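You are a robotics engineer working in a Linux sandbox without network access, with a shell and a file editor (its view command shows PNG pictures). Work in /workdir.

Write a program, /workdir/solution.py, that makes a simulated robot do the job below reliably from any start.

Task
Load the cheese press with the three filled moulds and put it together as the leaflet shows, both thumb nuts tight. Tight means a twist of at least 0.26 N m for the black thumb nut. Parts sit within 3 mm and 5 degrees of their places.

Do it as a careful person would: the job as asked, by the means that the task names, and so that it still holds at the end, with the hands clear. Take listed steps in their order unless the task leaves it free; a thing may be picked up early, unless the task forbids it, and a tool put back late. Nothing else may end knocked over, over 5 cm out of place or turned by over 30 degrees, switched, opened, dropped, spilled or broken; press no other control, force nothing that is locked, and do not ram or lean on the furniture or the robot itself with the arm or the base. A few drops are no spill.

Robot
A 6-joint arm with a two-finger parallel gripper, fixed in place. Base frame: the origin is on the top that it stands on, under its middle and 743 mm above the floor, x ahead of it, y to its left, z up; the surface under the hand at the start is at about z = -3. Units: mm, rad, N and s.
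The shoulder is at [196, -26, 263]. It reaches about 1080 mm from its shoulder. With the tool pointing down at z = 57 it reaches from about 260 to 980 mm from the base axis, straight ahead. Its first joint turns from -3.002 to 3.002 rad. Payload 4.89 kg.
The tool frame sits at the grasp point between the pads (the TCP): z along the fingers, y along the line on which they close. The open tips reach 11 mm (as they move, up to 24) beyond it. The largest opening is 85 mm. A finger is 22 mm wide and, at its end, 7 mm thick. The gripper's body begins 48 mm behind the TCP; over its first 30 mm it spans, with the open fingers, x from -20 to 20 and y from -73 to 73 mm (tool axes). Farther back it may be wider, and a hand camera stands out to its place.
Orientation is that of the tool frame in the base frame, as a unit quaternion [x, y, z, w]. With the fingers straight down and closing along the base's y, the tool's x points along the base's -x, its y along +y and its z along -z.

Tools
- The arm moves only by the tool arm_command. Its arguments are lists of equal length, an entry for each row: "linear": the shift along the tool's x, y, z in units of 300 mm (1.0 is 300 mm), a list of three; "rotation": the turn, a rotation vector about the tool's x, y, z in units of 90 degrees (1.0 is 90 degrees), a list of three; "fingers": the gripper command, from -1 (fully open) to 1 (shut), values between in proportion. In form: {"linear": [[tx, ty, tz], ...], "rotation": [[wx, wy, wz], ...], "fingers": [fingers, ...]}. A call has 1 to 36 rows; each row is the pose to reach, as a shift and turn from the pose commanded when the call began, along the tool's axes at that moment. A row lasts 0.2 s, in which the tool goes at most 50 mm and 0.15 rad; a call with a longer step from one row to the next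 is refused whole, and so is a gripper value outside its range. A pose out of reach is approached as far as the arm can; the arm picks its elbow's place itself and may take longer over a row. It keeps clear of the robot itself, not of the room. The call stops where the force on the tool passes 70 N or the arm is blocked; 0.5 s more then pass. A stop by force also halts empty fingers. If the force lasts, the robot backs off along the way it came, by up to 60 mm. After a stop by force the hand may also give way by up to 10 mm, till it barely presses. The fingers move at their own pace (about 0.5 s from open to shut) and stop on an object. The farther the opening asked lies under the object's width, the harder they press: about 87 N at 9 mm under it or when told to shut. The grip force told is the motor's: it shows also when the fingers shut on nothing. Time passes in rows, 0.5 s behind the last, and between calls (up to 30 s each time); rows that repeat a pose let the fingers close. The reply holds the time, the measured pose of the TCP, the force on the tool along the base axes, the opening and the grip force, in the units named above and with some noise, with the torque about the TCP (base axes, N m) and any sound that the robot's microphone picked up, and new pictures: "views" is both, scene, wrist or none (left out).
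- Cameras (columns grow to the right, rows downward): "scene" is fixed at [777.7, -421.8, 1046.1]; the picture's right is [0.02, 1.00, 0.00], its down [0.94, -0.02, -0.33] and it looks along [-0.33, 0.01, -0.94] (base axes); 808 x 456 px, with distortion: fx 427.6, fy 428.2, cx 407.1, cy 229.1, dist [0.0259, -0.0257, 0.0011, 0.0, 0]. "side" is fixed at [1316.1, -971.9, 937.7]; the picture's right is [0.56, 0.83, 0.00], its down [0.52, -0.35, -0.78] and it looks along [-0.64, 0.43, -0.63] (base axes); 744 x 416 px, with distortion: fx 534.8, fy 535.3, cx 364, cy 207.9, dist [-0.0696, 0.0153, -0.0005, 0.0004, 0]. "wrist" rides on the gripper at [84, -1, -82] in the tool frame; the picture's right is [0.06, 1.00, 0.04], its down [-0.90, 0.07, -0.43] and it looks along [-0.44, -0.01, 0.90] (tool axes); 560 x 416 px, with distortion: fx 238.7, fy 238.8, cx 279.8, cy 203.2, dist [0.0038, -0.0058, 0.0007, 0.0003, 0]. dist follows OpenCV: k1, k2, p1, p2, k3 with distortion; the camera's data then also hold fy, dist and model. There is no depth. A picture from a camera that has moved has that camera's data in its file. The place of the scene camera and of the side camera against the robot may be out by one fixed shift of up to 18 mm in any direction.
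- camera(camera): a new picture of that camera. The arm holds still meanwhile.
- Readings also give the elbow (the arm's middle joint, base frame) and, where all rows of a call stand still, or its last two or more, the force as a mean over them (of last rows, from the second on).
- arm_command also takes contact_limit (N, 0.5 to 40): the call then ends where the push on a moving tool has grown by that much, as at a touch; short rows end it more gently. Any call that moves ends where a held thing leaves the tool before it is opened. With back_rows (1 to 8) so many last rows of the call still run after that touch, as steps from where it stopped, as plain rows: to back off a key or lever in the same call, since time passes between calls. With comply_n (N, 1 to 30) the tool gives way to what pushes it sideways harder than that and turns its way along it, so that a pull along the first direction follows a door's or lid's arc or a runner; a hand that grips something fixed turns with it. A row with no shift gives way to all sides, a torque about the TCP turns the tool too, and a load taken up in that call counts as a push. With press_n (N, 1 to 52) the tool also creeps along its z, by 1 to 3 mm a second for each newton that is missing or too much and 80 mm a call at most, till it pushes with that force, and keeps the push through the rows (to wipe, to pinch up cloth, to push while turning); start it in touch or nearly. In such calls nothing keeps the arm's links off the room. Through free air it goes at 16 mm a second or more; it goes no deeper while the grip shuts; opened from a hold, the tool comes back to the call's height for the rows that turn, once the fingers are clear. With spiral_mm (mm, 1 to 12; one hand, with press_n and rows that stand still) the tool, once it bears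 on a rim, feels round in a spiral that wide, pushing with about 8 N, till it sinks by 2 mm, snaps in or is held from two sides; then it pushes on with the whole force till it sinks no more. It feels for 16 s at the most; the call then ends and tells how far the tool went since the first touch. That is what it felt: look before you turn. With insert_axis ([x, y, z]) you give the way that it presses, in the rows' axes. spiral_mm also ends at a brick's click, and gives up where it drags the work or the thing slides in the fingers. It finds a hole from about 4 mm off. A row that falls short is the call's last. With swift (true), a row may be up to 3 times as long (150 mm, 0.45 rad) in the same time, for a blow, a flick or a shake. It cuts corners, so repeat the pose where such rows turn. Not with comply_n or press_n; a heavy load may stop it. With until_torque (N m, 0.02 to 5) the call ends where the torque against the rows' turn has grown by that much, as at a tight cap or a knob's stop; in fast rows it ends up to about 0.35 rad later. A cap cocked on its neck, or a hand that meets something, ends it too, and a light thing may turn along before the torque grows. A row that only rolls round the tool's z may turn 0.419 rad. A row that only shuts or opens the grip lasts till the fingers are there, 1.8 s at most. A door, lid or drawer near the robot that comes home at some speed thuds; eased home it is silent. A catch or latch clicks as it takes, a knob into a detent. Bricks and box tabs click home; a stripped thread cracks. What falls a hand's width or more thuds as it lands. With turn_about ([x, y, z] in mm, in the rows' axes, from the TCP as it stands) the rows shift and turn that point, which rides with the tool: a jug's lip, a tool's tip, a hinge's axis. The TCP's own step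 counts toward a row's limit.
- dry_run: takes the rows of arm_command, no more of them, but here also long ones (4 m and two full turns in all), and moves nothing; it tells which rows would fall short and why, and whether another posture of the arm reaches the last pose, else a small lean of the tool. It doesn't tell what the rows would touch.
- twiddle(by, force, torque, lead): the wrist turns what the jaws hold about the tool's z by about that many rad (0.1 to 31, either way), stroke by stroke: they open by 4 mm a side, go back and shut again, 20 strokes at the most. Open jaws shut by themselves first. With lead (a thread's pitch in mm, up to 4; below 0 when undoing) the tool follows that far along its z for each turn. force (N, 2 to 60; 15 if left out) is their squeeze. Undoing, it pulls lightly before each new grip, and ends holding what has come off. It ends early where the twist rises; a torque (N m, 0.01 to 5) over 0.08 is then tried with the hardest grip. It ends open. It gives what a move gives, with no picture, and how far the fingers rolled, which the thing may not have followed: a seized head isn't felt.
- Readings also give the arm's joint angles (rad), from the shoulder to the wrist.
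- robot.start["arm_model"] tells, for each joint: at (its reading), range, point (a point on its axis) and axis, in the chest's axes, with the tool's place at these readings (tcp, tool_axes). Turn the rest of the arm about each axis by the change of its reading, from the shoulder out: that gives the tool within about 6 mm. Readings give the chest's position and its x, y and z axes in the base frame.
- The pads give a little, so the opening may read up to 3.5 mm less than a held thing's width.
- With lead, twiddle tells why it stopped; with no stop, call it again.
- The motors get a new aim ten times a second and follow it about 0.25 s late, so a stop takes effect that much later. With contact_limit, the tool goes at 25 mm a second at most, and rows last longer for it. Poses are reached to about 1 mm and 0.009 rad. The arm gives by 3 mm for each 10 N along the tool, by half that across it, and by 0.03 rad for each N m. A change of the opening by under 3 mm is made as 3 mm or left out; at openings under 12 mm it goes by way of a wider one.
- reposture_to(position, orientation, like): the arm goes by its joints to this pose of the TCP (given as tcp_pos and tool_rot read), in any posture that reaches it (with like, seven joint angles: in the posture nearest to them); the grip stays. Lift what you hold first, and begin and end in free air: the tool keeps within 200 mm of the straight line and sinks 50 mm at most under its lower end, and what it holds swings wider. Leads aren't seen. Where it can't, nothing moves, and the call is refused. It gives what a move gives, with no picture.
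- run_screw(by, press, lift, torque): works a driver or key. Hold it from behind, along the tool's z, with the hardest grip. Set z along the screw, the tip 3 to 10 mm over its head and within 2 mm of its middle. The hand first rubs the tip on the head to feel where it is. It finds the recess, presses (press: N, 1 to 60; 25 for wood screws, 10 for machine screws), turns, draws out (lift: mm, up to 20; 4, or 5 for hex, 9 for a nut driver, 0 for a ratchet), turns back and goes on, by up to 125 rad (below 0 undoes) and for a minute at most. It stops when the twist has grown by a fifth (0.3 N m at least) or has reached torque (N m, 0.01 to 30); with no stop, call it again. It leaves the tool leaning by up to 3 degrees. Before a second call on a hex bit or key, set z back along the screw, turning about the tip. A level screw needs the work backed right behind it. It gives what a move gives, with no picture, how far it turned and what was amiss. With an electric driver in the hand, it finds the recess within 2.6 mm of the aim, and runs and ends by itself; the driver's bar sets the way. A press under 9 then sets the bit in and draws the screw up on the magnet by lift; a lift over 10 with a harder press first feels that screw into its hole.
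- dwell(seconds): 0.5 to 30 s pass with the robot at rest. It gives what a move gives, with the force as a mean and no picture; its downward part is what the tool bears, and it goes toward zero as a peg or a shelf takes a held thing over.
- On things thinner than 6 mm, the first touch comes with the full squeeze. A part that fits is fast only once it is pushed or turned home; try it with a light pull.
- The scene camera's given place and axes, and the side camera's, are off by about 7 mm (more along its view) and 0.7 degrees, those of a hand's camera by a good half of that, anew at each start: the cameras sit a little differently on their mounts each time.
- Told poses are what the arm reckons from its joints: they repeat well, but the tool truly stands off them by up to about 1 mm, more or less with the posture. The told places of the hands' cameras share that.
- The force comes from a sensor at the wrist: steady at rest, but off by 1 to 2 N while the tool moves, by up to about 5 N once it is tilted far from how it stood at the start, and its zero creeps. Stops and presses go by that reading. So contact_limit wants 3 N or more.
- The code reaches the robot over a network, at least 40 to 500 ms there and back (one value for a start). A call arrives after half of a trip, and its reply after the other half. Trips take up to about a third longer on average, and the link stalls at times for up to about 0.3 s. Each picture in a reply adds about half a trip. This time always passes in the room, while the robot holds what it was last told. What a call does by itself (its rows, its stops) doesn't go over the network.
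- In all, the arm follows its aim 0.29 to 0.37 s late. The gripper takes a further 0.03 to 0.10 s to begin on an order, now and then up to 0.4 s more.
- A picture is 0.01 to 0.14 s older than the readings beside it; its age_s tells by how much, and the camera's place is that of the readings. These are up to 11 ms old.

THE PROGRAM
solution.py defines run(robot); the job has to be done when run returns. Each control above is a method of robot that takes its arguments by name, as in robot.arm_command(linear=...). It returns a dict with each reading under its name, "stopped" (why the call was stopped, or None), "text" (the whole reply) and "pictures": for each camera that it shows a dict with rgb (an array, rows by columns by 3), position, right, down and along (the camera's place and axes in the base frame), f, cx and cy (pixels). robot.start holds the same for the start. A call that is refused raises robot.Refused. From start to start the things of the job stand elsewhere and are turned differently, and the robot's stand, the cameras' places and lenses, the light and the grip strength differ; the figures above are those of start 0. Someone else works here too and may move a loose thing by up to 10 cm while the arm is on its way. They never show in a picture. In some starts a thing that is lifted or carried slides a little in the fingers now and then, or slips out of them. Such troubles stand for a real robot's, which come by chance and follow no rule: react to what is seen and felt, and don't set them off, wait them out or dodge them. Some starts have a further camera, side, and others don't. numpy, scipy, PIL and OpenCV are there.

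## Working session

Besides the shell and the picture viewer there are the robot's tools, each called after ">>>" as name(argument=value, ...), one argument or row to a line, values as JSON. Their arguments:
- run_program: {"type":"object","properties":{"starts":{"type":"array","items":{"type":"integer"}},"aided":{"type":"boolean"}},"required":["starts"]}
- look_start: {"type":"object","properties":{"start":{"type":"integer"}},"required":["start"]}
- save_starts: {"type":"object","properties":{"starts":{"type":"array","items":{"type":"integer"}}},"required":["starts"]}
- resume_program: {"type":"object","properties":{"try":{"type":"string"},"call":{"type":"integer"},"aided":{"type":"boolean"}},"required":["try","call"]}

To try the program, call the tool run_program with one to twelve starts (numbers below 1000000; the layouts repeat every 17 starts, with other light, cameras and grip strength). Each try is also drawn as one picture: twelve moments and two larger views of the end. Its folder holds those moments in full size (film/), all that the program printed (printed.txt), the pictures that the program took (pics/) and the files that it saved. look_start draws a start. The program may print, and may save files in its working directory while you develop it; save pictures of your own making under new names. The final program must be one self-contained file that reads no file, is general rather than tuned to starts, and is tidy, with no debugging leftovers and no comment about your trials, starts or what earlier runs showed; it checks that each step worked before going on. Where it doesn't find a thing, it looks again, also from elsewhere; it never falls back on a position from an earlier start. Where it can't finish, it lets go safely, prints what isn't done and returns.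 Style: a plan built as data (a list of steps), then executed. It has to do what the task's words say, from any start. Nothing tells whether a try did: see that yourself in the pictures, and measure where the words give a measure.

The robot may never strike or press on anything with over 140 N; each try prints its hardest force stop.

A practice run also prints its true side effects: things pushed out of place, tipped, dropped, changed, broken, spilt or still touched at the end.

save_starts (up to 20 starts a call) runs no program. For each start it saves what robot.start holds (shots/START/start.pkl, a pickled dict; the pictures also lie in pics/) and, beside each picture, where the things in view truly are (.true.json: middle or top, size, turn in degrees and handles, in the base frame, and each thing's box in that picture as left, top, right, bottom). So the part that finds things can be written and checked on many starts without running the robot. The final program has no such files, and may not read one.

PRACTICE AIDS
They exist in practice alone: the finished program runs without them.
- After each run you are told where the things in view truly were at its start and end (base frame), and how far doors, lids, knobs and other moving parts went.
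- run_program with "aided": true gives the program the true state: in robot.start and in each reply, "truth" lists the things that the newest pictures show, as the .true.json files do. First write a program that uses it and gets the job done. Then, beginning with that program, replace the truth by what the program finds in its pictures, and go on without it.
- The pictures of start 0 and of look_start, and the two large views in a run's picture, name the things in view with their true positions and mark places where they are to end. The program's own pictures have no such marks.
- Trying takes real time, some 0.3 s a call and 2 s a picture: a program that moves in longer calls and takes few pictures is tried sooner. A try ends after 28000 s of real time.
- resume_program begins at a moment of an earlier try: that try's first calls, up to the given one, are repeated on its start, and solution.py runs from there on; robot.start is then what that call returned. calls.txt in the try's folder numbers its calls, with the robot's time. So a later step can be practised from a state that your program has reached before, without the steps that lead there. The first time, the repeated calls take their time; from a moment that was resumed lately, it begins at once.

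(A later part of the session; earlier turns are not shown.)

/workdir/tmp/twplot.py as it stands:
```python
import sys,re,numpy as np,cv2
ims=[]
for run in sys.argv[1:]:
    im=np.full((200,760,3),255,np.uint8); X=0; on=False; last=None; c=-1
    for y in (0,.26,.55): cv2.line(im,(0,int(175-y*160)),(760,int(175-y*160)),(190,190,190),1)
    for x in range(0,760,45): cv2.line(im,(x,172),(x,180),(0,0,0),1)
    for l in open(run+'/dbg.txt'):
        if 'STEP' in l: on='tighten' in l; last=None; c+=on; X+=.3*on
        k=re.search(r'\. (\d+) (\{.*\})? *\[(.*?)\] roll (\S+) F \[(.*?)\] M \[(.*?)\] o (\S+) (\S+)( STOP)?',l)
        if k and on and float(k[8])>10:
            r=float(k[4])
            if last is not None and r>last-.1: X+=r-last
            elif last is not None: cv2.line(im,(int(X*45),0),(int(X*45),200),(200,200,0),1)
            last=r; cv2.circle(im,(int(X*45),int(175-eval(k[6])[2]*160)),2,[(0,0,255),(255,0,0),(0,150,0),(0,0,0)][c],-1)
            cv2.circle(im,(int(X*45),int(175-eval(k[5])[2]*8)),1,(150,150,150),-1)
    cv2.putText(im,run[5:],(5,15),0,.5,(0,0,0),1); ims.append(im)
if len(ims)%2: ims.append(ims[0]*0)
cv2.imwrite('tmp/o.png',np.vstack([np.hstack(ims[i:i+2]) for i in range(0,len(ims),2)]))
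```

>>> run_program(
  starts=[42,51,52,53,54,55,56,57,58,59,60,61],
)

```text
start 42: the program ran to its end; ended at 2741 s after 1972 calls; force stops 0; side effects: none; picture: runs/023_start42/film.png
truly, at the start (base frame, mm): cheese press base middle [565.0, -439.0, 73.0], turned -175.0 degrees; filled cheese mould middle [537.0, -755.0, 28.0], turned -123.0 degrees; blue follower middle [611.0, -755.0, 18.0], turned 33.0 degrees; filled cheese mould middle [733.0, -744.0, 24.0], turned -130.0 degrees; blue follower middle [712.0, -546.0, 14.0], turned -107.0 degrees; filled cheese mould middle [529.0, -593.0, 28.0], turned 55.0 degrees; blue follower middle [602.0, -586.0, 18.0], turned -80.0 degrees; wooden press bar middle [526.0, -114.0, 20.0], turned -9.0 degrees; steel top bar middle [541.0, -49.0, 16.0], turned 171.0 degrees; white drip block middle [583.0, -202.0, 12.0], turned -179.0 degrees; red spring middle [427.0, 84.0, 11.0], turned 12.0 degrees; red spring middle [488.0, 10.0, 19.0], turned -60.0 degrees; black thumb nut middle [571.0, -2.0, 16.0], turned 122.0 degrees; black thumb nut middle [622.0, 19.0, 16.0], turned -75.0 degrees; cheese press leaflet middle [288.0, -509.0, 122.0], turned 91.0 degrees; press parts board middle [538.0, -88.0, 6.0], turned 89.0 degrees
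truly, at the end (base frame, mm): cheese press base middle [565.0, -438.0, 73.0], turned -176.0 degrees; filled cheese mould middle [502.0, -442.0, 41.0], turned 45.0 degrees; blue follower middle [628.0, -433.0, 71.0], turned 158.0 degrees; filled cheese mould middle [628.0, -434.0, 41.0], turned -145.0 degrees; blue follower middle [566.0, -437.0, 72.0], turned -113.0 degrees; filled cheese mould middle [565.0, -438.0, 41.0], turned 47.0 degrees; blue follower middle [502.0, -443.0, 72.0], turned 53.0 degrees; wooden press bar middle [565.0, -438.0, 97.0], turned 4.0 degrees; steel top bar middle [565.0, -438.0, 137.0], turned -176.0 degrees; white drip block middle [565.0, -438.0, 14.0], turned -176.0 degrees; red spring middle [450.0, -446.0, 120.0], turned 67.0 degrees; red spring middle [678.0, -430.0, 119.0], turned 123.0 degrees; black thumb nut middle [451.0, -446.0, 153.0], turned 95.0 degrees; black thumb nut middle [679.0, -430.0, 151.0], turned -169.0 degrees; cheese press leaflet middle [288.0, -509.0, 122.0], turned 91.0 degrees
The press is loaded and put together, and both thumb nuts are tight.

start 51: the program ran to its end; ended at 1054 s after 696 calls; force stops 0; side effects: none; picture: runs/023_start51/film.png
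truly, at the start (base frame, mm): cheese press base middle [534.0, -468.0, 74.0], turned -167.0 degrees; filled cheese mould middle [459.0, -822.0, 29.0], turned -68.0 degrees; blue follower middle [531.0, -853.0, 19.0], turned 170.0 degrees; filled cheese mould middle [484.0, -746.0, 29.0], turned 70.0 degrees; blue follower middle [551.0, -782.0, 19.0], turned -124.0 degrees; filled cheese mould middle [488.0, -661.0, 29.0], turned 152.0 degrees; blue follower middle [561.0, -666.0, 19.0], turned 115.0 degrees; wooden press bar middle [585.0, -199.0, 21.0], turned 0.0 degrees; steel top bar middle [594.0, -132.0, 16.0], turned -179.0 degrees; white drip block middle [595.0, -262.0, 13.0], turned -4.0 degrees; red spring middle [443.0, 48.0, 12.0], turned 72.0 degrees; red spring middle [523.0, -62.0, 19.0], turned 76.0 degrees; black thumb nut middle [612.0, -6.0, 9.0], turned 19.0 degrees; black thumb nut middle [676.0, -89.0, 16.0], turned 25.0 degrees; press parts board middle [589.0, -166.0, 7.0], turned 86.0 degrees
truly, at the end (base frame, mm): cheese press base middle [534.0, -468.0, 74.0], turned -167.0 degrees; filled cheese mould middle [595.0, -454.0, 41.0], turned 135.0 degrees; blue follower middle [595.0, -455.0, 72.0], turned -178.0 degrees; filled cheese mould middle [472.0, -482.0, 42.0], turned 33.0 degrees; blue follower middle [472.0, -482.0, 72.0], turned 67.0 degrees; filled cheese mould middle [534.0, -468.0, 42.0], turned -175.0 degrees; blue follower middle [533.0, -468.0, 72.0], turned 128.0 degrees; wooden press bar middle [534.0, -468.0, 97.0], turned 13.0 degrees; steel top bar middle [533.0, -467.0, 137.0], turned -168.0 degrees; white drip block middle [534.0, -468.0, 15.0], turned 13.0 degrees; red spring middle [644.0, -443.0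, 119.0], turned 5.0 degrees; red spring middle [423.0, -492.0, 120.0], turned 139.0 degrees; black thumb nut middle [423.0, -493.0, 153.0], turned -64.0 degrees; black thumb nut middle [645.0, -443.0, 152.0], turned 72.0 degrees; cheese press leaflet middle [221.0, -453.0, 124.0], turned 100.0 degrees
The press is loaded and put together, and both thumb nuts are tight.

start 52: the program ran to its end; ended at 1364 s after 737 calls; force stops 0; side effects: none; picture: runs/023_start52/film.png
truly, at the start (base frame, mm): cheese press base middle [641.0, -162.0, 72.0], turned 149.0 degrees; filled cheese mould middle [332.0, -359.0, 25.0], turned 162.0 degrees; blue follower middle [468.0, -496.0, 10.0], turned 139.0 degrees; filled cheese mould middle [477.0, -244.0, 25.0], turned 107.0 degrees; blue follower middle [422.0, -361.0, 14.0], turned 165.0 degrees; filled cheese mould middle [403.0, -269.0, 25.0], turned -89.0 degrees; blue follower middle [588.0, -368.0, 10.0], turned 82.0 degrees; wooden press bar middle [844.0, 103.0, 17.0], turned -46.0 degrees; steel top bar middle [892.0, 124.0, 12.0], turned 132.0 degrees; white drip block middle [777.0, 52.0, 8.0], turned -55.0 degrees; red spring middle [914.0, 289.0, 7.0], turned 115.0 degrees; red spring middle [933.0, 184.0, 15.0], turned 156.0 degrees; black thumb nut middle [948.0, 130.0, 12.0], turned 109.0 degrees; black thumb nut middle [1008.0, 103.0, 12.0], turned -19.0 degrees; cheese press leaflet middle [391.0, 49.0, 123.0], turned 37.0 degrees; steel curd tray middle [429.0, -304.0, -2.0], turned 60.0 degrees
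truly, at the end (base frame, mm): cheese press base middle [640.0, -162.0, 72.0], turned 148.0 degrees; filled cheese mould middle [698.0, -197.0, 38.0], turned -30.0 degrees; blue follower middle [698.0, -198.0, 71.0], turned -83.0 degrees; filled cheese mould middle [584.0, -129.0, 38.0], turned 8.0 degrees; blue follower middle [584.0, -129.0, 71.0], turned 93.0 degrees; filled cheese mould middle [641.0, -163.0, 38.0], turned -60.0 degrees; blue follower middle [640.0, -163.0, 71.0], turned 101.0 degrees; wooden press bar middle [641.0, -163.0, 97.0], turned -31.0 degrees; steel top bar middle [640.0, -163.0, 139.0], turned 148.0 degrees; white drip block middle [640.0, -163.0, 10.0], turned -31.0 degrees; red spring middle [538.0, -101.0, 120.0], turned 74.0 degrees; red spring middle [742.0, -225.0, 121.0], turned 33.0 degrees; black thumb nut middle [743.0, -225.0, 155.0], turned 47.0 degrees; black thumb nut middle [538.0, -100.0, 155.0], turned 49.0 degrees; steel curd tray middle [429.0, -304.0, -2.0], turned 60.0 degrees; cheese press leaflet middle [394.0, 37.0, 123.0], turned 40.0 degrees
The press is loaded and put together, and both thumb nuts are tight.

start 53: the program ran to its end; ended at 1433 s after 813 calls; force stops 0; side effects: none; picture: runs/023_start53/film.png
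truly, at the start (base frame, mm): cheese press base middle [567.0, -455.0, 82.0], turned 168.0 degrees; filled cheese mould middle [517.0, -805.0, 33.0], turned -145.0 degrees; blue follower middle [591.0, -786.0, 22.0], turned 71.0 degrees; filled cheese mould middle [532.0, -709.0, 33.0], turned -58.0 degrees; blue follower middle [534.0, -632.0, 22.0], turned 1.0 degrees; filled cheese mould middle [706.0, -738.0, 29.0], turned 55.0 degrees; blue follower middle [581.0, -667.0, 22.0], turned 100.0 degrees; wooden press bar middle [569.0, -119.0, 25.0], turned 10.0 degrees; steel top bar middle [549.0, -61.0, 20.0], turned 10.0 degrees; white drip block middle [578.0, -198.0, 16.0], turned 14.0 degrees; red spring middle [334.0, 83.0, 15.0], turned 134.0 degrees; red spring middle [420.0, -1.0, 23.0], turned 105.0 degrees; black thumb nut middle [546.0, 24.0, 20.0], turned -13.0 degrees; black thumb nut middle [608.0, 10.0, 20.0], turned -146.0 degrees; press parts board middle [555.0, -102.0, 9.0], turned 104.0 degrees
truly, at the end (base frame, mm): cheese press base middle [567.0, -454.0, 82.0], turned 168.0 degrees; filled cheese mould middle [635.0, -467.0, 47.0], turned -106.0 degrees; blue follower middle [499.0, -440.0, 80.0], turned -138.0 degrees; filled cheese mould middle [567.0, -453.0, 47.0], turned -29.0 degrees; blue follower middle [566.0, -453.0, 80.0], turned 10.0 degrees; filled cheese mould middle [499.0, -439.0, 47.0], turned -156.0 degrees; blue follower middle [635.0, -467.0, 81.0], turned -131.0 degrees; wooden press bar middle [567.0, -454.0, 108.0], turned -12.0 degrees; steel top bar middle [566.0, -454.0, 151.0], turned -12.0 degrees; white drip block middle [566.0, -453.0, 18.0], turned -12.0 degrees; red spring middle [687.0, -479.0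, 132.0], turned 96.0 degrees; red spring middle [445.0, -430.0, 132.0], turned 77.0 degrees; black thumb nut middle [446.0, -429.0, 167.0], turned 73.0 degrees; black thumb nut middle [688.0, -478.0, 168.0], turned 44.0 degrees; cheese press leaflet middle [241.0, -465.0, 125.0], turned 78.0 degrees
The press is loaded and put together, and both thumb nuts are tight.

start 54: the program ran to its end; ended at 1705 s after 855 calls; force stops 0; side effects: none; picture: runs/023_start54/film.png
truly, at the start (base frame, mm): cheese press base middle [524.0, -297.0, 87.0], turned -54.0 degrees; filled cheese mould middle [201.0, -513.0, 35.0], turned 161.0 degrees; blue follower middle [204.0, -577.0, 23.0], turned 73.0 degrees; filled cheese mould middle [275.0, -496.0, 35.0], turned 76.0 degrees; blue follower middle [295.0, -640.0, 19.0], turned -102.0 degrees; filled cheese mould middle [302.0, -392.0, 35.0], turned 28.0 degrees; blue follower middle [430.0, -517.0, 19.0], turned 59.0 degrees; wooden press bar middle [705.0, -123.0, 26.0], turned -50.0 degrees; steel top bar middle [756.0, -81.0, 21.0], turned -50.0 degrees; white drip block middle [643.0, -160.0, 17.0], turned -50.0 degrees; red spring middle [758.0, 175.0, 16.0], turned -145.0 degrees; red spring middle [856.0, -57.0, 24.0], turned 158.0 degrees; black thumb nut middle [718.0, 36.0, 21.0], turned -171.0 degrees; black thumb nut middle [862.0, -129.0, 21.0], turned -120.0 degrees; cheese press leaflet middle [395.0, -4.0, 122.0], turned 52.0 degrees; press parts board middle [723.0, -108.0, 10.0], turned 40.0 degrees
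truly, at the end (base frame, mm): cheese press base middle [524.0, -297.0, 87.0], turned -54.0 degrees; filled cheese mould middle [482.0, -239.0, 50.0], turned 17.0 degrees; blue follower middle [524.0, -297.0, 85.0], turned 119.0 degrees; filled cheese mould middle [567.0, -356.0, 50.0], turned -71.0 degrees; blue follower middle [566.0, -356.0, 85.0], turned -86.0 degrees; filled cheese mould middle [524.0, -297.0, 50.0], turned 54.0 degrees; blue follower middle [482.0, -240.0, 85.0], turned 161.0 degrees; wooden press bar middle [524.0, -297.0, 114.0], turned 126.0 degrees; steel top bar middle [523.0, -297.0, 160.0], turned -54.0 degrees; white drip block middle [524.0, -297.0, 19.0], turned -54.0 degrees; red spring middle [601.0, -404.0, 141.0], turned -110.0 degrees; red spring middle [448.0, -192.0, 139.0], turned 114.0 degrees; black thumb nut middle [601.0, -402.0, 178.0], turned 21.0 degrees; black thumb nut middle [447.0, -191.0, 177.0], turned -104.0 degrees; steel curd tray middle [267.0, -487.0, 4.0], turned 38.0 degrees
The press is loaded and put together, and both thumb nuts are tight.

start 55: the program ran to its end; ended at 1272 s after 776 calls; force stops 0; side effects: none; picture: runs/023_start55/film.png
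truly, at the start (base frame, mm): cheese press base middle [571.0, -294.0, 83.0], turned -159.0 degrees; filled cheese mould middle [543.0, -711.0, 34.0], turned 2.0 degrees; blue follower middle [615.0, -684.0, 23.0], turned 104.0 degrees; filled cheese mould middle [536.0, -628.0, 34.0], turned -77.0 degrees; blue follower middle [612.0, -545.0, 23.0], turned -76.0 degrees; filled cheese mould middle [533.0, -529.0, 34.0], turned 59.0 degrees; blue follower middle [728.0, -597.0, 19.0], turned 131.0 degrees; wooden press bar middle [539.0, -61.0, 26.0], turned 11.0 degrees; steel top bar middle [537.0, 3.0, 21.0], turned 8.0 degrees; white drip block middle [557.0, -138.0, 17.0], turned 9.0 degrees; red spring middle [378.0, -116.0, 16.0], turned -179.0 degrees; red spring middle [501.0, 38.0, 24.0], turned -28.0 degrees; black thumb nut middle [532.0, 115.0, 13.0], turned -150.0 degrees; black thumb nut middle [615.0, 105.0, 21.0], turned 25.0 degrees; cheese press leaflet middle [261.0, -355.0, 131.0], turned 91.0 degrees
truly, at the end (base frame, mm): cheese press base middle [571.0, -293.0, 83.0], turned -159.0 degrees; filled cheese mould middle [571.0, -293.0, 48.0], turned 43.0 degrees; blue follower middle [633.0, -269.0, 81.0], turned 125.0 degrees; filled cheese mould middle [634.0, -268.0, 48.0], turned 43.0 degrees; blue follower middle [571.0, -293.0, 81.0], turned -65.0 degrees; filled cheese mould middle [507.0, -318.0, 48.0], turned 31.0 degrees; blue follower middle [506.0, -318.0, 81.0], turned 142.0 degrees; wooden press bar middle [570.0, -293.0, 108.0], turned 21.0 degrees; steel top bar middle [571.0, -292.0, 152.0], turned 21.0 degrees; white drip block middle [571.0, -293.0, 19.0], turned 21.0 degrees; red spring middle [456.0, -337.0,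 133.0], turned -174.0 degrees; red spring middle [685.0, -249.0, 132.0], turned -43.0 degrees; black thumb nut middle [456.0, -338.0, 168.0], turned -154.0 degrees; black thumb nut middle [685.0, -248.0, 167.0], turned 116.0 degrees; cheese press leaflet middle [261.0, -355.0, 131.0], turned 91.0 degrees
The press is loaded and put together, and both thumb nuts are tight.

start 56: the program ran to its end; ended at 1089 s after 748 calls; force stops 0; side effects: none; picture: runs/023_start56/film.png
truly, at the start (base frame, mm): cheese press base middle [484.0, -494.0, 81.0], turned -101.0 degrees; filled cheese mould middle [400.0, -888.0, 30.0], turned 88.0 degrees; blue follower middle [589.0, -868.0, 14.0], turned -161.0 degrees; filled cheese mould middle [417.0, -817.0, 30.0], turned 136.0 degrees; blue follower middle [595.0, -745.0, 14.0], turned 168.0 degrees; filled cheese mould middle [400.0, -702.0, 30.0], turned -93.0 degrees; blue follower middle [490.0, -782.0, 18.0], turned -97.0 degrees; wooden press bar middle [553.0, -182.0, 21.0], turned -24.0 degrees; steel top bar middle [563.0, -128.0, 16.0], turned -25.0 degrees; white drip block middle [513.0, -266.0, 12.0], turned -16.0 degrees; red spring middle [397.0, 26.0, 11.0], turned -161.0 degrees; red spring middle [549.0, -72.0, 19.0], turned -106.0 degrees; black thumb nut middle [611.0, -48.0, 16.0], turned 32.0 degrees; black thumb nut middle [695.0, -126.0, 16.0], turned -150.0 degrees; cheese press leaflet middle [198.0, -491.0, 123.0], turned 99.0 degrees; press parts board middle [549.0, -168.0, 5.0], turned 70.0 degrees
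truly, at the end (base frame, mm): cheese press base middle [483.0, -496.0, 81.0], turned -102.0 degrees; filled cheese mould middle [497.0, -426.0, 45.0], turned -64.0 degrees; blue follower middle [497.0, -426.0, 80.0], turned -83.0 degrees; filled cheese mould middle [483.0, -496.0, 45.0], turned 145.0 degrees; blue follower middle [467.0, -567.0, 80.0], turned 7.0 degrees; filled cheese mould middle [467.0, -568.0, 45.0], turned 56.0 degrees; blue follower middle [482.0, -497.0, 80.0], turned -89.0 degrees; wooden press bar middle [482.0, -497.0, 108.0], turned -102.0 degrees; steel top bar middle [482.0, -496.0, 154.0], turned -102.0 degrees; white drip block middle [482.0, -497.0, 14.0], turned -102.0 degrees; red spring middle [455.0, -624.0, 134.0], turned 66.0 degrees; red spring middle [509.0, -371.0, 134.0], turned -137.0 degrees; black thumb nut middle [456.0, -623.0, 171.0], turned -61.0 degrees; black thumb nut middle [509.0, -370.0, 171.0], turned 66.0 degrees; cheese press leaflet middle [198.0, -491.0, 123.0], turned 99.0 degrees
The press is loaded and put together, and both thumb nuts are tight.

start 57: the program ran to its end; ended at 801 s after 449 calls; force stops 0; side effects: press spring was dropped, not set down; picture: runs/023_start57/film.png
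truly, at the start (base frame, mm): cheese press base middle [479.0, -541.0, 68.0], turned 107.0 degrees; filled cheese mould middle [556.0, -851.0, 19.0], turned -15.0 degrees; blue follower middle [398.0, -886.0, 12.0], turned -176.0 degrees; filled cheese mould middle [367.0, -838.0, 23.0], turned 42.0 degrees; blue follower middle [453.0, -839.0, 12.0], turned 62.0 degrees; filled cheese mould middle [384.0, -761.0, 23.0], turned -20.0 degrees; blue follower middle [495.0, -785.0, 12.0], turned 67.0 degrees; wooden press bar middle [470.0, -270.0, 15.0], turned 167.0 degrees; steel top bar middle [487.0, -211.0, 10.0], turned 176.0 degrees; white drip block middle [471.0, -341.0, 6.0], turned -7.0 degrees; red spring middle [403.0, -31.0, 5.0], turned -113.0 degrees; red spring middle [416.0, -141.0, 13.0], turned -38.0 degrees; black thumb nut middle [510.0, -67.0, 3.0], turned 94.0 degrees; black thumb nut middle [601.0, -145.0, 10.0], turned 33.0 degrees; press parts board middle [483.0, -249.0, 0.0], turned 83.0 degrees
truly, at the end (base frame, mm): cheese press base middle [479.0, -541.0, 68.0], turned 107.0 degrees; filled cheese mould middle [460.0, -480.0, 36.0], turned 133.0 degrees; blue follower middle [460.0, -479.0, 67.0], turned -16.0 degrees; filled cheese mould middle [479.0, -541.0, 36.0], turned 40.0 degrees; blue follower middle [499.0, -602.0, 67.0], turned 39.0 degrees; filled cheese mould middle [498.0, -602.0, 36.0], turned -132.0 degrees; blue follower middle [479.0, -541.0, 67.0], turned 74.0 degrees; wooden press bar middle [479.0, -541.0, 93.0], turned 108.0 degrees; steel top bar middle [488.0, -211.0, 10.0], turned 176.0 degrees; white drip block middle [479.0, -541.0, 8.0], turned 108.0 degrees; red spring middle [513.0, -651.0,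 116.0], turned -145.0 degrees; red spring middle [430.0, -179.0, 7.0], turned -4.0 degrees; black thumb nut middle [510.0, -67.0, 3.0], turned 94.0 degrees; black thumb nut middle [601.0, -145.0, 10.0], turned 33.0 degrees; press parts board middle [483.0, -249.0, 0.0], turned 83.0 degrees; cheese press leaflet middle [179.0, -501.0, 119.0], turned 88.0 degrees
Stopped: the fingers met something beside the spring. Not done: fit spring, fit steel bar, feel stack, mount thumb nut, mount thumb nut, tighten thumb nut, tighten thumb nut, tighten thumb nut, tighten thumb nut, stand back.

start 58: the program ran to its end; ended at 1305 s after 765 calls; force stops 0; side effects: none; picture: runs/023_start58/film.png
truly, at the start (base frame, mm): cheese press base middle [539.0, -330.0, 74.0], turned -6.0 degrees; filled cheese mould middle [526.0, -766.0, 28.0], turned 95.0 degrees; blue follower middle [605.0, -690.0, 17.0], turned 99.0 degrees; filled cheese mould middle [496.0, -699.0, 28.0], turned -115.0 degrees; blue follower middle [709.0, -669.0, 13.0], turned 10.0 degrees; filled cheese mould middle [502.0, -636.0, 28.0], turned 82.0 degrees; blue follower middle [702.0, -590.0, 13.0], turned -51.0 degrees; wooden press bar middle [556.0, -76.0, 20.0], turned -12.0 degrees; steel top bar middle [562.0, -17.0, 15.0], turned 174.0 degrees; white drip block middle [626.0, -158.0, 11.0], turned -4.0 degrees; red spring middle [459.0, -107.0, 18.0], turned -70.0 degrees; red spring middle [566.0, 66.0, 18.0], turned 80.0 degrees; black thumb nut middle [605.0, 36.0, 15.0], turned -179.0 degrees; black thumb nut middle [652.0, 43.0, 15.0], turned -139.0 degrees; cheese press leaflet middle [241.0, -311.0, 121.0], turned 92.0 degrees
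truly, at the end (base frame, mm): cheese press base middle [542.0, -330.0, 74.0], turned -9.0 degrees; filled cheese mould middle [542.0, -330.0, 41.0], turned 97.0 degrees; blue follower middle [542.0, -331.0, 72.0], turned 110.0 degrees; filled cheese mould middle [606.0, -340.0, 41.0], turned -43.0 degrees; blue follower middle [479.0, -320.0, 72.0], turned -59.0 degrees; filled cheese mould middle [479.0, -320.0, 41.0], turned -97.0 degrees; blue follower middle [605.0, -340.0, 72.0], turned -49.0 degrees; wooden press bar middle [542.0, -330.0, 98.0], turned -9.0 degrees; steel top bar middle [541.0, -330.0, 139.0], turned 171.0 degrees; white drip block middle [542.0, -330.0, 13.0], turned -9.0 degrees; red spring middle [427.0, -312.0, 121.0], turned -100.0 degrees; red spring middle [657.0, -349.0, 122.0], turned 40.0 degrees; black thumb nut middle [426.0, -312.0, 154.0], turned 22.0 degrees; black thumb nut middle [657.0, -347.0, 155.0], turned -112.0 degrees; cheese press leaflet middle [241.0, -311.0, 121.0], turned 92.0 degrees
The press is loaded and put together, and both thumb nuts are tight.

start 59: the program ran to its end; ended at 1164 s after 753 calls; force stops 0; side effects: none; picture: runs/023_start59/film.png
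truly, at the start (base frame, mm): cheese press base middle [565.0, -439.0, 73.0], turned -175.0 degrees; filled cheese mould middle [537.0, -755.0, 28.0], turned -123.0 degrees; blue follower middle [611.0, -755.0, 18.0], turned 33.0 degrees; filled cheese mould middle [733.0, -744.0, 24.0], turned -130.0 degrees; blue follower middle [712.0, -546.0, 14.0], turned -107.0 degrees; filled cheese mould middle [529.0, -593.0, 28.0], turned 55.0 degrees; blue follower middle [602.0, -586.0, 18.0], turned -80.0 degrees; wooden press bar middle [526.0, -114.0, 20.0], turned -9.0 degrees; steel top bar middle [541.0, -49.0, 16.0], turned 171.0 degrees; white drip block middle [583.0, -202.0, 12.0], turned -179.0 degrees; red spring middle [427.0, 84.0, 11.0], turned 12.0 degrees; red spring middle [488.0, 10.0, 19.0], turned -60.0 degrees; black thumb nut middle [571.0, -2.0, 16.0], turned 122.0 degrees; black thumb nut middle [622.0, 19.0, 16.0], turned -75.0 degrees; press parts board middle [538.0, -88.0, 6.0], turned 89.0 degrees
truly, at the end (base frame, mm): cheese press base middle [566.0, -439.0, 73.0], turned -176.0 degrees; filled cheese mould middle [566.0, -439.0, 41.0], turned -129.0 degrees; blue follower middle [628.0, -434.0, 71.0], turned 156.0 degrees; filled cheese mould middle [629.0, -434.0, 41.0], turned -95.0 degrees; blue follower middle [503.0, -443.0, 72.0], turned 27.0 degrees; filled cheese mould middle [503.0, -443.0, 41.0], turned 118.0 degrees; blue follower middle [566.0, -438.0, 72.0], turned -76.0 degrees; wooden press bar middle [566.0, -438.0, 97.0], turned 4.0 degrees; steel top bar middle [567.0, -438.0, 137.0], turned -176.0 degrees; white drip block middle [566.0, -439.0, 14.0], turned -176.0 degrees; red spring middle [451.0, -446.0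, 120.0], turned 59.0 degrees; red spring middle [680.0, -430.0, 119.0], turned -116.0 degrees; black thumb nut middle [680.0, -431.0, 151.0], turned -57.0 degrees; black thumb nut middle [452.0, -446.0, 153.0], turned 177.0 degrees; cheese press leaflet middle [288.0, -509.0, 122.0], turned 91.0 degrees
The press is loaded and put together, and both thumb nuts are tight.

start 60: the program ran to its end; ended at 1310 s after 921 calls; force stops 0; side effects: none; picture: runs/023_start60/film.png
truly, at the start (base frame, mm): cheese press base middle [505.0, -421.0, 81.0], turned -30.0 degrees; filled cheese mould middle [385.0, -803.0, 32.0], turned 124.0 degrees; blue follower middle [584.0, -809.0, 17.0], turned -157.0 degrees; filled cheese mould middle [378.0, -697.0, 32.0], turned -58.0 degrees; blue follower middle [488.0, -705.0, 21.0], turned -143.0 degrees; filled cheese mould middle [423.0, -622.0, 32.0], turned -104.0 degrees; blue follower middle [597.0, -697.0, 17.0], turned 88.0 degrees; wooden press bar middle [553.0, -120.0, 24.0], turned -12.0 degrees; steel top bar middle [542.0, -61.0, 19.0], turned -7.0 degrees; white drip block middle [452.0, -212.0, 15.0], turned 10.0 degrees; red spring middle [384.0, 86.0, 14.0], turned -149.0 degrees; red spring middle [480.0, -4.0, 22.0], turned 74.0 degrees; black thumb nut middle [614.0, -5.0, 19.0], turned 35.0 degrees; black thumb nut middle [666.0, 14.0, 19.0], turned -91.0 degrees; press parts board middle [544.0, -105.0, 8.0], turned 90.0 degrees
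truly, at the end (base frame, mm): cheese press base middle [508.0, -415.0, 81.0], turned -34.0 degrees; filled cheese mould middle [451.0, -377.0, 46.0], turned -90.0 degrees; blue follower middle [451.0, -378.0, 79.0], turned -31.0 degrees; filled cheese mould middle [566.0, -454.0, 46.0], turned -1.0 degrees; blue follower middle [565.0, -454.0, 79.0], turned -137.0 degrees; filled cheese mould middle [508.0, -416.0, 46.0], turned -108.0 degrees; blue follower middle [508.0, -416.0, 79.0], turned 93.0 degrees; wooden press bar middle [508.0, -416.0, 107.0], turned -34.0 degrees; steel top bar middle [508.0, -416.0, 150.0], turned -33.0 degrees; white drip block middle [508.0, -416.0, 17.0], turned -33.0 degrees; red spring middle [610.0, -484.0, 131.0], turned -107.0 degrees; red spring middle [406.0, -348.0, 131.0], turned 31.0 degrees; black thumb nut middle [405.0, -347.0, 166.0], turned -85.0 degrees; black thumb nut middle [611.0, -484.0, 166.0], turned -179.0 degrees; cheese press leaflet middle [187.0, -504.0, 126.0], turned 83.0 degrees
The press is loaded and put together, and both thumb nuts are tight.

start 61: the program ran to its end; ended at 1377 s after 1037 calls; force stops 0; side effects: none; picture: runs/023_start61/film.png
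truly, at the start (base frame, mm): cheese press base middle [536.0, -328.0, 74.0], turned 169.0 degrees; filled cheese mould middle [564.0, -793.0, 29.0], turned -167.0 degrees; blue follower middle [654.0, -783.0, 19.0], turned -39.0 degrees; filled cheese mould middle [540.0, -739.0, 29.0], turned 157.0 degrees; blue follower middle [645.0, -724.0, 19.0], turned -27.0 degrees; filled cheese mould middle [531.0, -641.0, 29.0], turned 52.0 degrees; blue follower middle [626.0, -642.0, 19.0], turned -175.0 degrees; wooden press bar middle [488.0, -116.0, 21.0], turned 4.0 degrees; steel top bar middle [508.0, -57.0, 16.0], turned -3.0 degrees; white drip block middle [501.0, -185.0, 13.0], turned -3.0 degrees; red spring middle [418.0, 90.0, 12.0], turned -48.0 degrees; red spring middle [479.0, -8.0, 19.0], turned 52.0 degrees; black thumb nut middle [512.0, 19.0, 16.0], turned 81.0 degrees; black thumb nut middle [607.0, -20.0, 16.0], turned -62.0 degrees; cheese press leaflet middle [239.0, -364.0, 129.0], turned 100.0 degrees
truly, at the end (base frame, mm): cheese press base middle [536.0, -328.0, 74.0], turned 168.0 degrees; filled cheese mould middle [474.0, -316.0, 41.0], turned 61.0 degrees; blue follower middle [475.0, -316.0, 72.0], turned 152.0 degrees; filled cheese mould middle [537.0, -328.0, 42.0], turned 156.0 degrees; blue follower middle [598.0, -341.0, 72.0], turned 91.0 degrees; filled cheese mould middle [598.0, -341.0, 42.0], turned 110.0 degrees; blue follower middle [537.0, -329.0, 72.0], turned -166.0 degrees; wooden press bar middle [537.0, -329.0, 97.0], turned -12.0 degrees; steel top bar middle [536.0, -329.0, 137.0], turned -12.0 degrees; white drip block middle [536.0, -328.0, 15.0], turned -12.0 degrees; red spring middle [647.0, -352.0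, 120.0], turned -102.0 degrees; red spring middle [426.0, -306.0, 119.0], turned 120.0 degrees; black thumb nut middle [647.0, -351.0, 152.0], turned 30.0 degrees; black thumb nut middle [425.0, -305.0, 152.0], turned 66.0 degrees; cheese press leaflet middle [239.0, -364.0, 129.0], turned 100.0 degrees
The press is loaded and put together, and both thumb nuts are tight.
```

```bash
cd /workdir; python3 tmp/story.py runs/023_* | cut -c1-420; python3 tmp/twplot.py runs/023_start{42,51,52,53,54,55,56,58,59,60,61}
```

```text
== runs/023_start42
 [45] fit mould 0.0: slide DROP s ih- ih- s ih- ih- s ih(1,0.98) ih- s ih(0,0.92)
 [165] fit mould 68.0: SLIP s s s ih(89,0.87) ia(89,0.84) set62 ia(89,0.97) set0 ia(0,0.97)
 [303] fit follower 68.0: low3.7
 [325] fit wooden bar 0.0: DROP s ih- ih- s ih- ih- s ih- s s ih- s s s ih- ih- s ih- s s s <438 arm fell short of a pose> s s s s ih- ih(2,0.61) low67.0 low67.1 low66.9 low67.0 low65.4 low67.1 refind= low67.0 low66.9 low65.7 low67.0 low66.6 low64.9 low67.0 low66.8 low65.7 low66.6 low66.6 low66.8 refind= low66.8 low66.7 low66.7 low66.6 low64.6 low66.8 low66.9 low66.3 low70.9 low62.1 low64.3 low64.5
 [589] fit spring -122.0: DROP s ih(91,0.66) low-3.0
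 [638] fit spring 122.0: ia(86,0.66) slide set0
 [769] mount thumb nut 122.0: DROP s ih(179,0.84) ia(180,0.80) set95 ia(94,0.53) set0 
 real 5906 cpu 378
== runs/023_start51
 [105] fit follower 0.0: <111 follower has moved> <113 follower has moved> DROP s ih(0,0.80)
 [221] fit spring -122.0: low-3.0
 [265] fit steel bar 0.0: DROP s ih(3,0.78) ia(1,0.76) 
 real 1784 cpu 74
== runs/023_start52
 [66] fit mould -68.0: slide
 [261] mount thumb nut -122.0: low3.2
 [333] mount thumb nut 122.0: low4.2 
 real 2656 cpu 58
== runs/023_start53
 [46] fit mould 0.0: ic(0,0.85)
 [135] fit follower -68.0: DROP s ih(0,0.84) ih(0,0.79)
 [209] fit wooden bar 0.0: DROP s ih(2,0.77)
 [257] fit spring -122.0: DROP s ih(92,0.65)
 [306] fit spring 122.0: ia(90,0.68) set0
 [376] mount thumb nut -122.0: DROP s ih(0,0.77) ih(52,0.70)
 [476] mount thumb nut 122.0: ia(52,0.70) set0 <506 thumb nut has moved> <508 thumb nut has moved> 
 real 2315 cpu 140
== runs/023_start54
 [107] fit follower 0.0: DROP s ih(0,0.80)
 [194] fit wooden bar 0.0: DROP s ih- ih- s ih(1,0.80) SLIP <251 wooden bar has left the fingers> s ih(60,0.50) ia(1,0.81) refind=
 [345] fit steel bar 0.0: DROP s ih(3,0.84)
 [395] mount thumb nut -122.0: DROP s ih(0,0.74) low2.7
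 [487] mount thumb nut 122.0: low4.0 
 real 3030 cpu 211
== runs/023_start55
 [25] fit drip block 0.0: DROP s ih(0,0.89)
 [91] fit mould -68.0: ic(0,0.91)
 [223] fit spring -122.0: DROP s ih(1,0.88) ih(90,0.70)
 [279] fit spring 122.0: ia(90,0.69) set0
 [466] tighten thumb nut 122.0: refind= 
 real 2230 cpu 97
== runs/023_start56
 [192] fit spring -122.0: low-2.6
 [259] mount thumb nut -122.0: DROP s ih(1,0.77) ih(0,0.76)
 [698] tighten thumb nut -122.0: refind! 
 real 1855 cpu 88
== runs/023_start57
 [25] fit drip block 0.0: DROP s ih(0,0.86)
 [152] fit follower -68.0: DROP s ih(0,0.79)
 [198] fit follower 68.0: DROP s s s s ih(0,0.82)
 [266] fit spring -122.0: DROP s ih(1,0.81) ih(90,0.55) low-2.6
 [323] fit spring 122.0: ia(90,0.57) <336 fingers met something beside the spring> <338 fingers met something beside the spring> ia(89,0.57) <351 fingers met something beside the spring> <353 fingers met something beside the spring> ia(89,0.56) <366 fingers met something beside the spring> <368 fingers met something beside the spring> ia(89,0.56) <381 fingers met something beside the spring> <383 fingers met somethin
 real 886 cpu 121
== runs/023_start58
 [187] fit spring -122.0: DROP s ih(1,0.78) low-3.0
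 [235] fit spring 122.0: DROP s ih(89,0.66) ia(88,0.65) set0
 [307] fit steel bar 0.0: DROP s ih(2,0.79) ia(3,0.78)
 [708] tighten thumb nut 122.0: refind!
 [731] tighten thumb nut -122.0: refind! 
 real 2111 cpu 95
== runs/023_start59
 [85] fit mould 68.0: slide
 [231] fit steel bar 0.0: DROP s ih(4,0.75) low-3.0
 [341] mount thumb nut 122.0: DROP s ih(51,0.73) ia(51,0.72) set0
 [634] tighten thumb nut -122.0: refind! 
 real 1927 cpu 93
== runs/023_start60
 [26] fit drip block 0.0: DROP s ih(0,0.85)
 [132] fit follower 0.0: DROP s ih(0,0.77)
 [240] fit spring -122.0: low-2.6
 [285] fit steel bar 0.0: DROP s ih(6,0.72) ia(5,0.73)
 [402] mount thumb nut 122.0: low2.7
 [884] tighten thumb nut 122.0: refind! 
 real 2616 cpu 104
== runs/023_start61
 [25] fit drip block 0.0: DROP s ih(1,0.88)
 [176] fit follower 68.0: DROP s ih(109,0.68) ia(109,0.68) set0
 [268] fit spring -122.0: DROP s ih(1,0.74)
 [316] fit spring 122.0: DROP s ih(0,0.81) 
 real 3009 cpu 108
```

View /workdir/tmp/o.png

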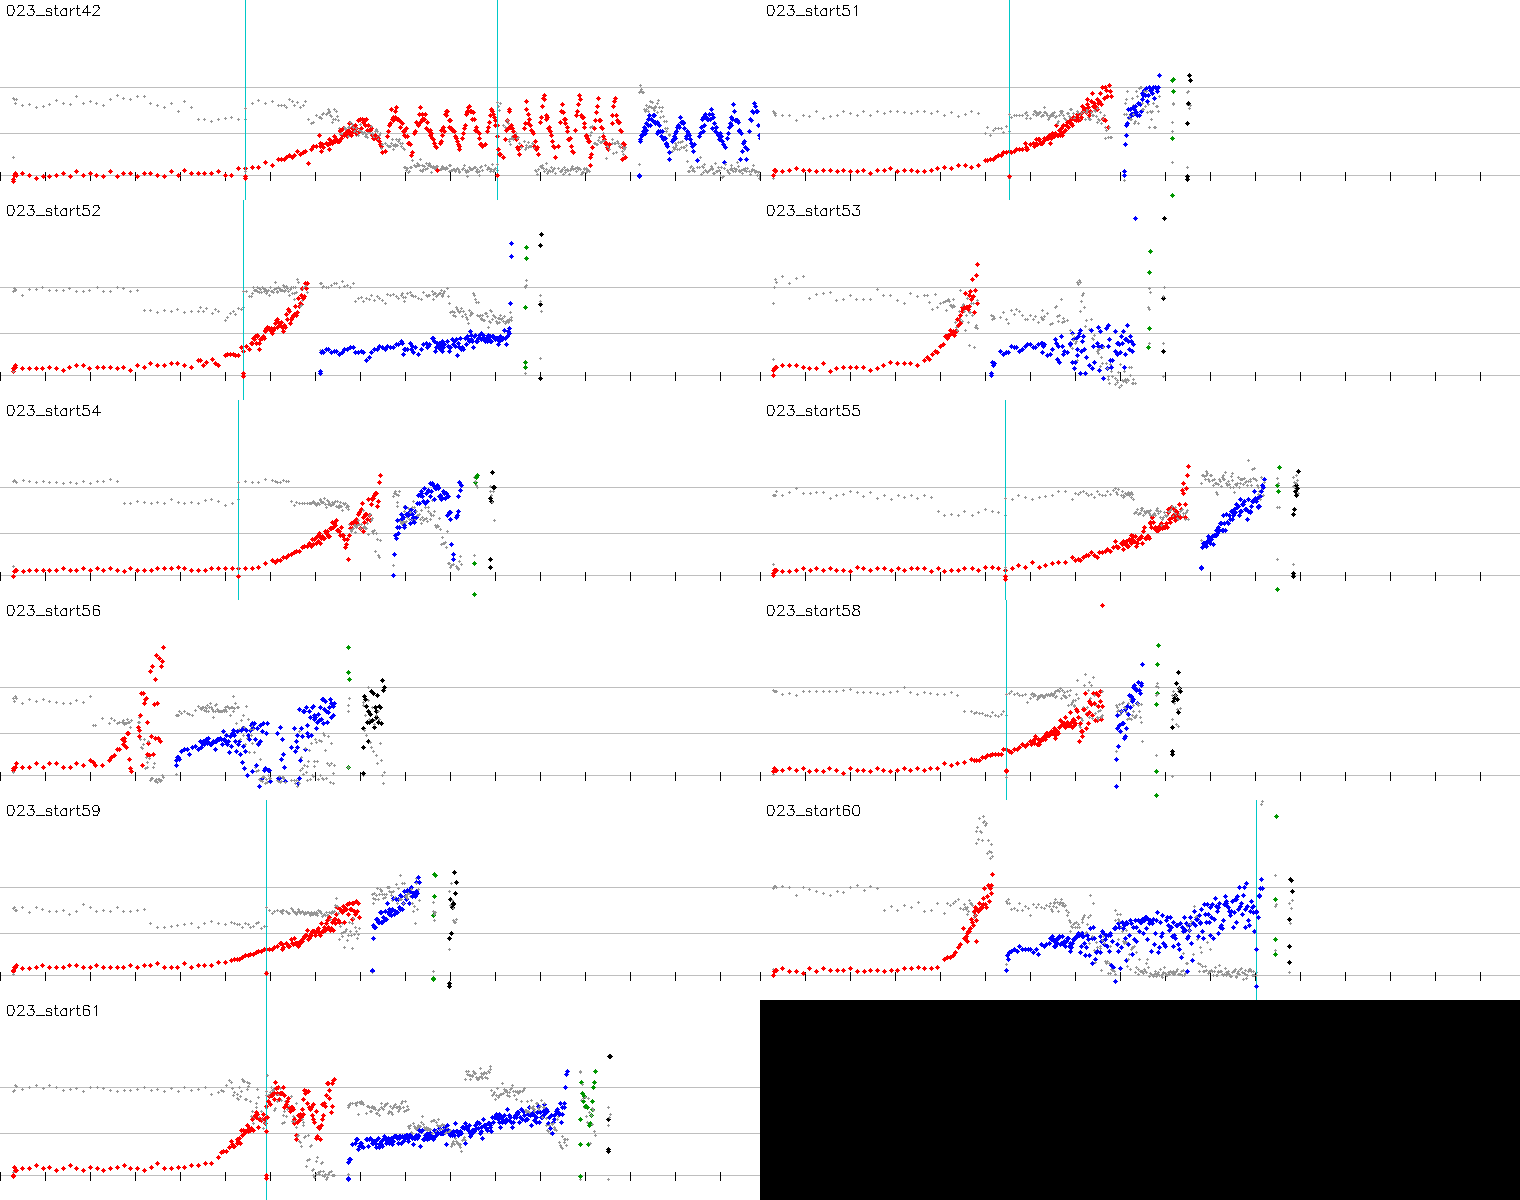

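```bash
cd /workdir && cat tmp/seg.py tmp/shown.py | head -60; python3 tmp/seg.py 023_start57 323 356 | cut -c1-200
```

```text
import sys,re
a,b=int(sys.argv[2]),int(sys.argv[3])
for l in open('runs/'+sys.argv[1]+'/dbg.txt'):
    m=re.match(r'\[(\d+) (\d+)s\] (.*)',l)
    if m and a<=int(m[1])<=b:
        t=re.sub(r'\s+',' ',m[3]).replace(', ',',').replace("'contact_limit'",'cl').replace('stopped in row ','r').replace('the push on the tool','push')
        if not t.startswith('TROUBLE in') or len(sys.argv)>4 or True: print(m[1],t[:190])
# shown.py RUN "[call numbers]" scale ncols : pictures with the models drawn in
exec(open('dev/load.py').read())
L=pickle.load(open('runs/'+sys.argv[1]+'/log.pkl','rb')); sc=float(sys.argv[3]); ims=[]
for n in eval(sys.argv[2]):
    r=min(L,key=lambda r:abs(r['n']-n)); v=log_view(r)
    im=cv2.resize(list(r['pictures'].values())[0]['rgb'],None,fx=sc,fy=sc,interpolation=cv2.INTER_CUBIC).copy()
    th=[unpack(t) for t in [r['base']]+r['loose']+r['fitted']]
    if r['held']: h=unpack(r['held']); th.append(h.moved(v.tool@h.T))
    for t in th if len(sys.argv)<6 else []:
        P=t.point(t.kind.edges(t.local(v.T[:3,3]))[0]); ok=v.shows(P)
        for o in th:
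            if o is not t: ok&=~o.hides(v.T[:3,3],P)
        for p in v.project(P[ok]): im[min(int((p[1]+.5)*sc),len(im)-1),int((p[0]+.5)*sc)]=(255,0,255)
    cv2.putText(im,f"{r['n']} {r['tag']}",(5,20),0,0.6,(255,255,0),2); ims.append(cv2.resize(im,(int(560*sc),int(416*sc))))
sheet(ims,int(sys.argv[4]))
323  base True d [ 0.36 -0.39 0. ] r [0. 0. 0.06] sc 0.60 [0.6,0.6]
323  sits True d [0.14 0.19 0.87] r [0. 0. 0.] sc 0.59
323 === STEP fit spring 122.0 real 686
323  grip spring 69.1 lean 20 w 18 open 36 depth 16 slack 2.5
324  . 14 [434.4,-207.8,79.8] roll -2.555 F [0.4,-0.5,0.3] M [0.06,0.06,0.0] o 85.2 0.0 
325  . 2 [434.2,-207.7,76.8] roll -2.562 F [0.4,-0.5,-0.3] M [0.05,0.07,0.01] o 85.2 0.1 
327  . 13 [400.0,-183.9,76.9] roll -1.009 F [0.9,-0.6,-0.4] M [0.08,0.13,0.0] o 85.2 0.0 
329  . 13 [424.1,-148.5,77.0] roll 0.674 F [0.3,-0.6,-0.4] M [0.07,0.05,-0.02] o 85.2 0.1 
331  . 13 [459.2,-174.0,77.6] roll 2.251 F [-0.3,-0.3,-0.1] M [0.03,-0.02,-0.01] o 85.2 0.0 
332 inspect approach spring [ 430.5 -163.6 7.3] yaw -4.0 tilt 89.6 sc 0.55 -> spring [ 430.3 -163.6 7.4] yaw -4.1 tilt 89.8 sc 0.57 
332 approach spring [ 430.3 -163.6 7.4] yaw -4.1 tilt 89.8 sc 0.57
332  grip spring 74.4 lean 20 w 18 open 36 depth 16 slack 2.5
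333  . 36 [426.9,-209.6,87.1] roll -2.501 F [0.2,-1.6,-0.7] M [0.22,0.07,0.01] o 85.2 0.1 
334  . 4 [427.6,-198.3,56.9] roll -2.485 F [-0.6,-1.4,-0.3] M [0.17,-0.07,-0.02] o 35.6 0.1 
335  shows check_there spring 0.73
336  . 12 {cl: 6} [428.9,-189.9,32.6] roll -2.47 F [0.4,-1.6,1.5] M [0.12,0.07,0.04] o 35.6 0.0 STOP r11: the force on the tool changed by as much as was asked 
336 TROUBLE in reach_for the fingers met something beside the spring
337  . 2 [428.9,-189.9,32.6] roll -2.471 F [0.2,-1.0,0.8] M [0.13,0.04,0.01] o 35.6 0.0 
338  . 5 [427.0,-209.2,86.9] roll -2.508 F [0.0,-1.5,-0.8] M [0.21,0.03,-0.01] o 35.6 0.0 
338 TROUBLE in take the fingers met something beside the spring
338 TROUBLE in fit the fingers met something beside the spring
339  . 2 [427.0,-209.2,86.9] roll -2.508 F [0.0,-1.5,-0.7] M [0.2,0.04,-0.02] o 45.6 0.1 
340  . 3 [426.1,-224.9,129.5] roll -2.527 F [0.0,-1.2,-0.4] M [0.15,0.02,-0.01] o 45.6 0.1 
340  grip spring 138.7 lean 20 w 18 open 25 depth 16 slack 2.5
341  . 6 [433.6,-208.1,77.9] roll -2.552 F [0.1,-0.5,0.2] M [0.09,0.03,0.01] o 85.2 0.1 
343  . 13 [399.8,-183.2,77.5] roll -1.005 F [0.0,-0.9,-0.1] M [0.12,0.03,0.0] o 85.2 0.0 
345  . 13 [424.3,-149.2,77.1] roll 0.674 F [-0.2,-0.9,-0.2] M [0.11,-0.03,-0.01] o 85.2 0.1 
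347  . 13 [459.3,-174.2,77.5] roll 2.251 F [0.1,-0.9,-0.1] M [0.12,0.04,-0.01] o 85.2 0.0 
348 inspect approach spring [ 430.3 -163.6 7.4] yaw -4.1 tilt 89.8 sc 0.57 -> spring [ 430.4 -163.9 7.1] yaw -3.8 tilt 89.1 sc 0.57 
348 approach spring [ 430.4 -163.9 7.1] yaw -3.8 tilt 89.1 sc 0.57
348  grip spring 147.7 lean 20 w 18 open 25 depth 16 slack 2.5
349  . 36 [426.9,-210.1,87.3] roll -2.512 F [0.5,-1.0,-0.4] M [0.13,0.1,0.02] o 85.2 0.0 
350  . 4 [428.0,-198.7,56.7] roll -2.496 F [0.0,-1.2,0.3] M [0.11,0.02,0.0] o 25.2 0.1 
351  . 12 {cl: 6} [428.2,-190.1,33.6] roll -2.484 F [0.1,-1.8,0.7] M [0.18,0.0,0.01] o 25.2 0.1 STOP r11: the force on the tool changed by as much as was asked 
351 TROUBLE in reach_for the fingers met something beside the spring
352  . 2 [428.3,-190.2,33.7] roll -2.482 F [-0.4,-1.8,0.0] M [0.23,-0.02,-0.02] o 25.2 0.0 
353  . 5 [427.7,-209.2,87.6] roll -2.508 F [0.1,-1.6,-0.6] M [0.21,0.02,-0.01] o 25.2 0.1 
353 TROUBLE in take the fingers met something beside the spring
353 TROUBLE in fit the fingers met something beside the spring
354  . 2 [427.9,-210.1,87.6] roll -2.501 F [0.0,-1.3,-0.7] M [0.19,0.01,0.0] o 35.2 0.1 
355  . 3 [425.6,-224.6,129.5] roll -2.524 F [0.1,-1.4,-0.2] M [0.18,0.03,-0.01] o 35.2 0.1 
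355  grip spring 182.7 lean 0 w 30 open 42 depth 17 slack 9.4
356  . 6 [433.9,-208.4,77.0] roll -2.553 F [0.4,-1.1,0.1] M [0.16,0.04,-0.01] o 85.2 0.1 
```

```bash
cd /workdir && python3 tmp/seg.py 023_start57 356 450 | grep -E "grip|STOP|TROUBLE in reach" | cut -c1-150; python3 tmp/shown.py 023_start57 "[326,328,330,335]" 1.2 2; grep -n "def hand_boxes" -A16 dev/c_shapes.py; sed -n 205,226p dev/c_shapes.py
```

```text
363  grip spring 178.3 lean 0 w 30 open 42 depth 17 slack 9.3
366  . 13 {cl: 6} [429.7,-178.6,35.1] roll 2.431 F [0.7,-0.6,0.7] M [0.05,0.07,0.0] o 42.4 0.3 STOP r10: the force on the tool changed by as much as w
366 TROUBLE in reach_for the fingers met something beside the spring
370  grip spring 190.4 lean 20 w 18 open 25 depth 16 slack 2.5
378  grip spring 184.9 lean 20 w 18 open 25 depth 16 slack 2.5
381  . 12 {cl: 6} [428.7,-190.0,33.5] roll -2.464 F [0.4,-2.2,1.1] M [0.22,0.07,0.03] o 25.6 0.1 STOP r11: the force on the tool changed by as much as
381 TROUBLE in reach_for the fingers met something beside the spring
385  grip spring 226.5 lean 0 w 30 open 42 depth 17 slack 9.3
393  grip spring 226.2 lean 0 w 30 open 42 depth 17 slack 9.2
396  . 12 {cl: 6} [429.0,-178.7,35.0] roll 2.423 F [0.6,-1.1,0.0] M [0.16,0.08,-0.02] o 42.8 0.1 STOP r10: the force on the tool changed by as much as
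396 TROUBLE in reach_for the fingers met something beside the spring
400  grip spring 233.7 lean 20 w 18 open 25 depth 16 slack 2.5
408  grip spring 231.2 lean 20 w 18 open 25 depth 16 slack 2.5
411  . 12 {cl: 6} [428.9,-190.0,33.2] roll -2.478 F [0.2,-2.1,0.7] M [0.22,0.08,0.04] o 25.2 0.2 STOP r11: the force on the tool changed by as much as
411 TROUBLE in reach_for the fingers met something beside the spring
415  grip spring 269.7 lean 0 w 30 open 42 depth 17 slack 9.3
423  grip spring 271.1 lean 0 w 30 open 42 depth 17 slack 9.3
426  . 12 {cl: 6} [429.8,-178.9,35.1] roll 2.423 F [0.7,-1.5,0.5] M [0.17,0.07,-0.02] o 42.0 0.3 STOP r10: the force on the tool changed by as much as
426 TROUBLE in reach_for the fingers met something beside the spring
430  grip spring 279.6 lean 20 w 18 open 25 depth 16 slack 2.5
438  grip spring 272.6 lean 20 w 18 open 25 depth 16 slack 2.5
441  . 12 {cl: 6} [428.7,-189.6,33.3] roll -2.475 F [-0.2,-2.2,1.7] M [0.21,0.07,0.04] o 24.8 0.1 STOP r11: the force on the tool changed by as much a
441 TROUBLE in reach_for the fingers met something beside the spring
POSTS = [(POST_X * a, 0, 0) for a in SIGNS]
BASE = Kind("press base",
            [slab(290, 110, (0, PLATE))]
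            + [slab(22, 5, (PLATE, 15.3), 75.6 * a, 33.7 * b) for a in SIGNS for b in SIGNS]
            + [slab(5, 39.5, (PLATE, 15.3), 105.8 * a) for a in SIGNS]
            + [Drum(3.75, (16, POST_TOP), POST_X * a) for a in SIGNS], 3.5, green, period=np.pi)
BLOCK = Kind("drip block", [slab(204.3, 60.3, (0, 18))] + [Ring(25.55, 18, PITCH * k) for k in (-1, 0, 1)], 3.0, white,
             period=np.pi, grip=60, tips=4, squeeze=7)
MOULD = Kind("mould", [Drum(25, (0, 60)), Ring(22, 60)], 2.5, cream, pale,
             grip=50, tips=30, squeeze=4, rests=(0, 90, 180), rights=15, holds=[(50, 34)])
FOLLOWER = Kind("follower", [Drum(21, (0, 10)), Drum(10.9, (10, 38))], 2.0, bluish,
                grip=22, tips=24, squeeze=6, rests=(0, 110, 180), rights=25, holds=[(22, 27), (42, 5)])
WOOD = Kind("wooden bar", [slab(274, 29.8, (0, 16))] + [Ring(4.75, 16, POST_X * a) for a in SIGNS], 3.0, brown,
            period=np.pi, grip=30, tips=2, squeeze=10)
SPRING = Kind("spring", [Drum(9.4, (0, 32)), Ring(4.6, 32)], 1.6, reddish,
              grip=19, tips=15, squeeze=5, halo=22, rests=(0, 90), rights=10, holds=[(19, 18)])
STEEL = Kind("steel bar", [slab(274, 22.1, (0, 6))] + [Ring(4.9, 6, POST_X * a) for a in SIGNS], 3.0, grey,
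             period=np.pi, grip=22, tips=-3, squeeze=10)
NUT = Kind("thumb nut", [Drum(8, (0, 13.5)), Ring(4.2, 0), Star(18.8, 17.25, (13.5, 24.5))], 1.6, black, period=np.pi / 4,
           grip=35, tips=13, squeeze=5, halo=27, rests=(0, 53, 90, 180), rights=10, holds=[(35, 19), (16, 3)])
LEAFLET = Shape("leaflet", [Box((-200, 200), (2, 289), (-0.2, 0.1)), Box((11, 182), (15, 79), (0.1, 0.3))], 6.0)
LEAFLET_SLOPE = np.radians(61.5)
```

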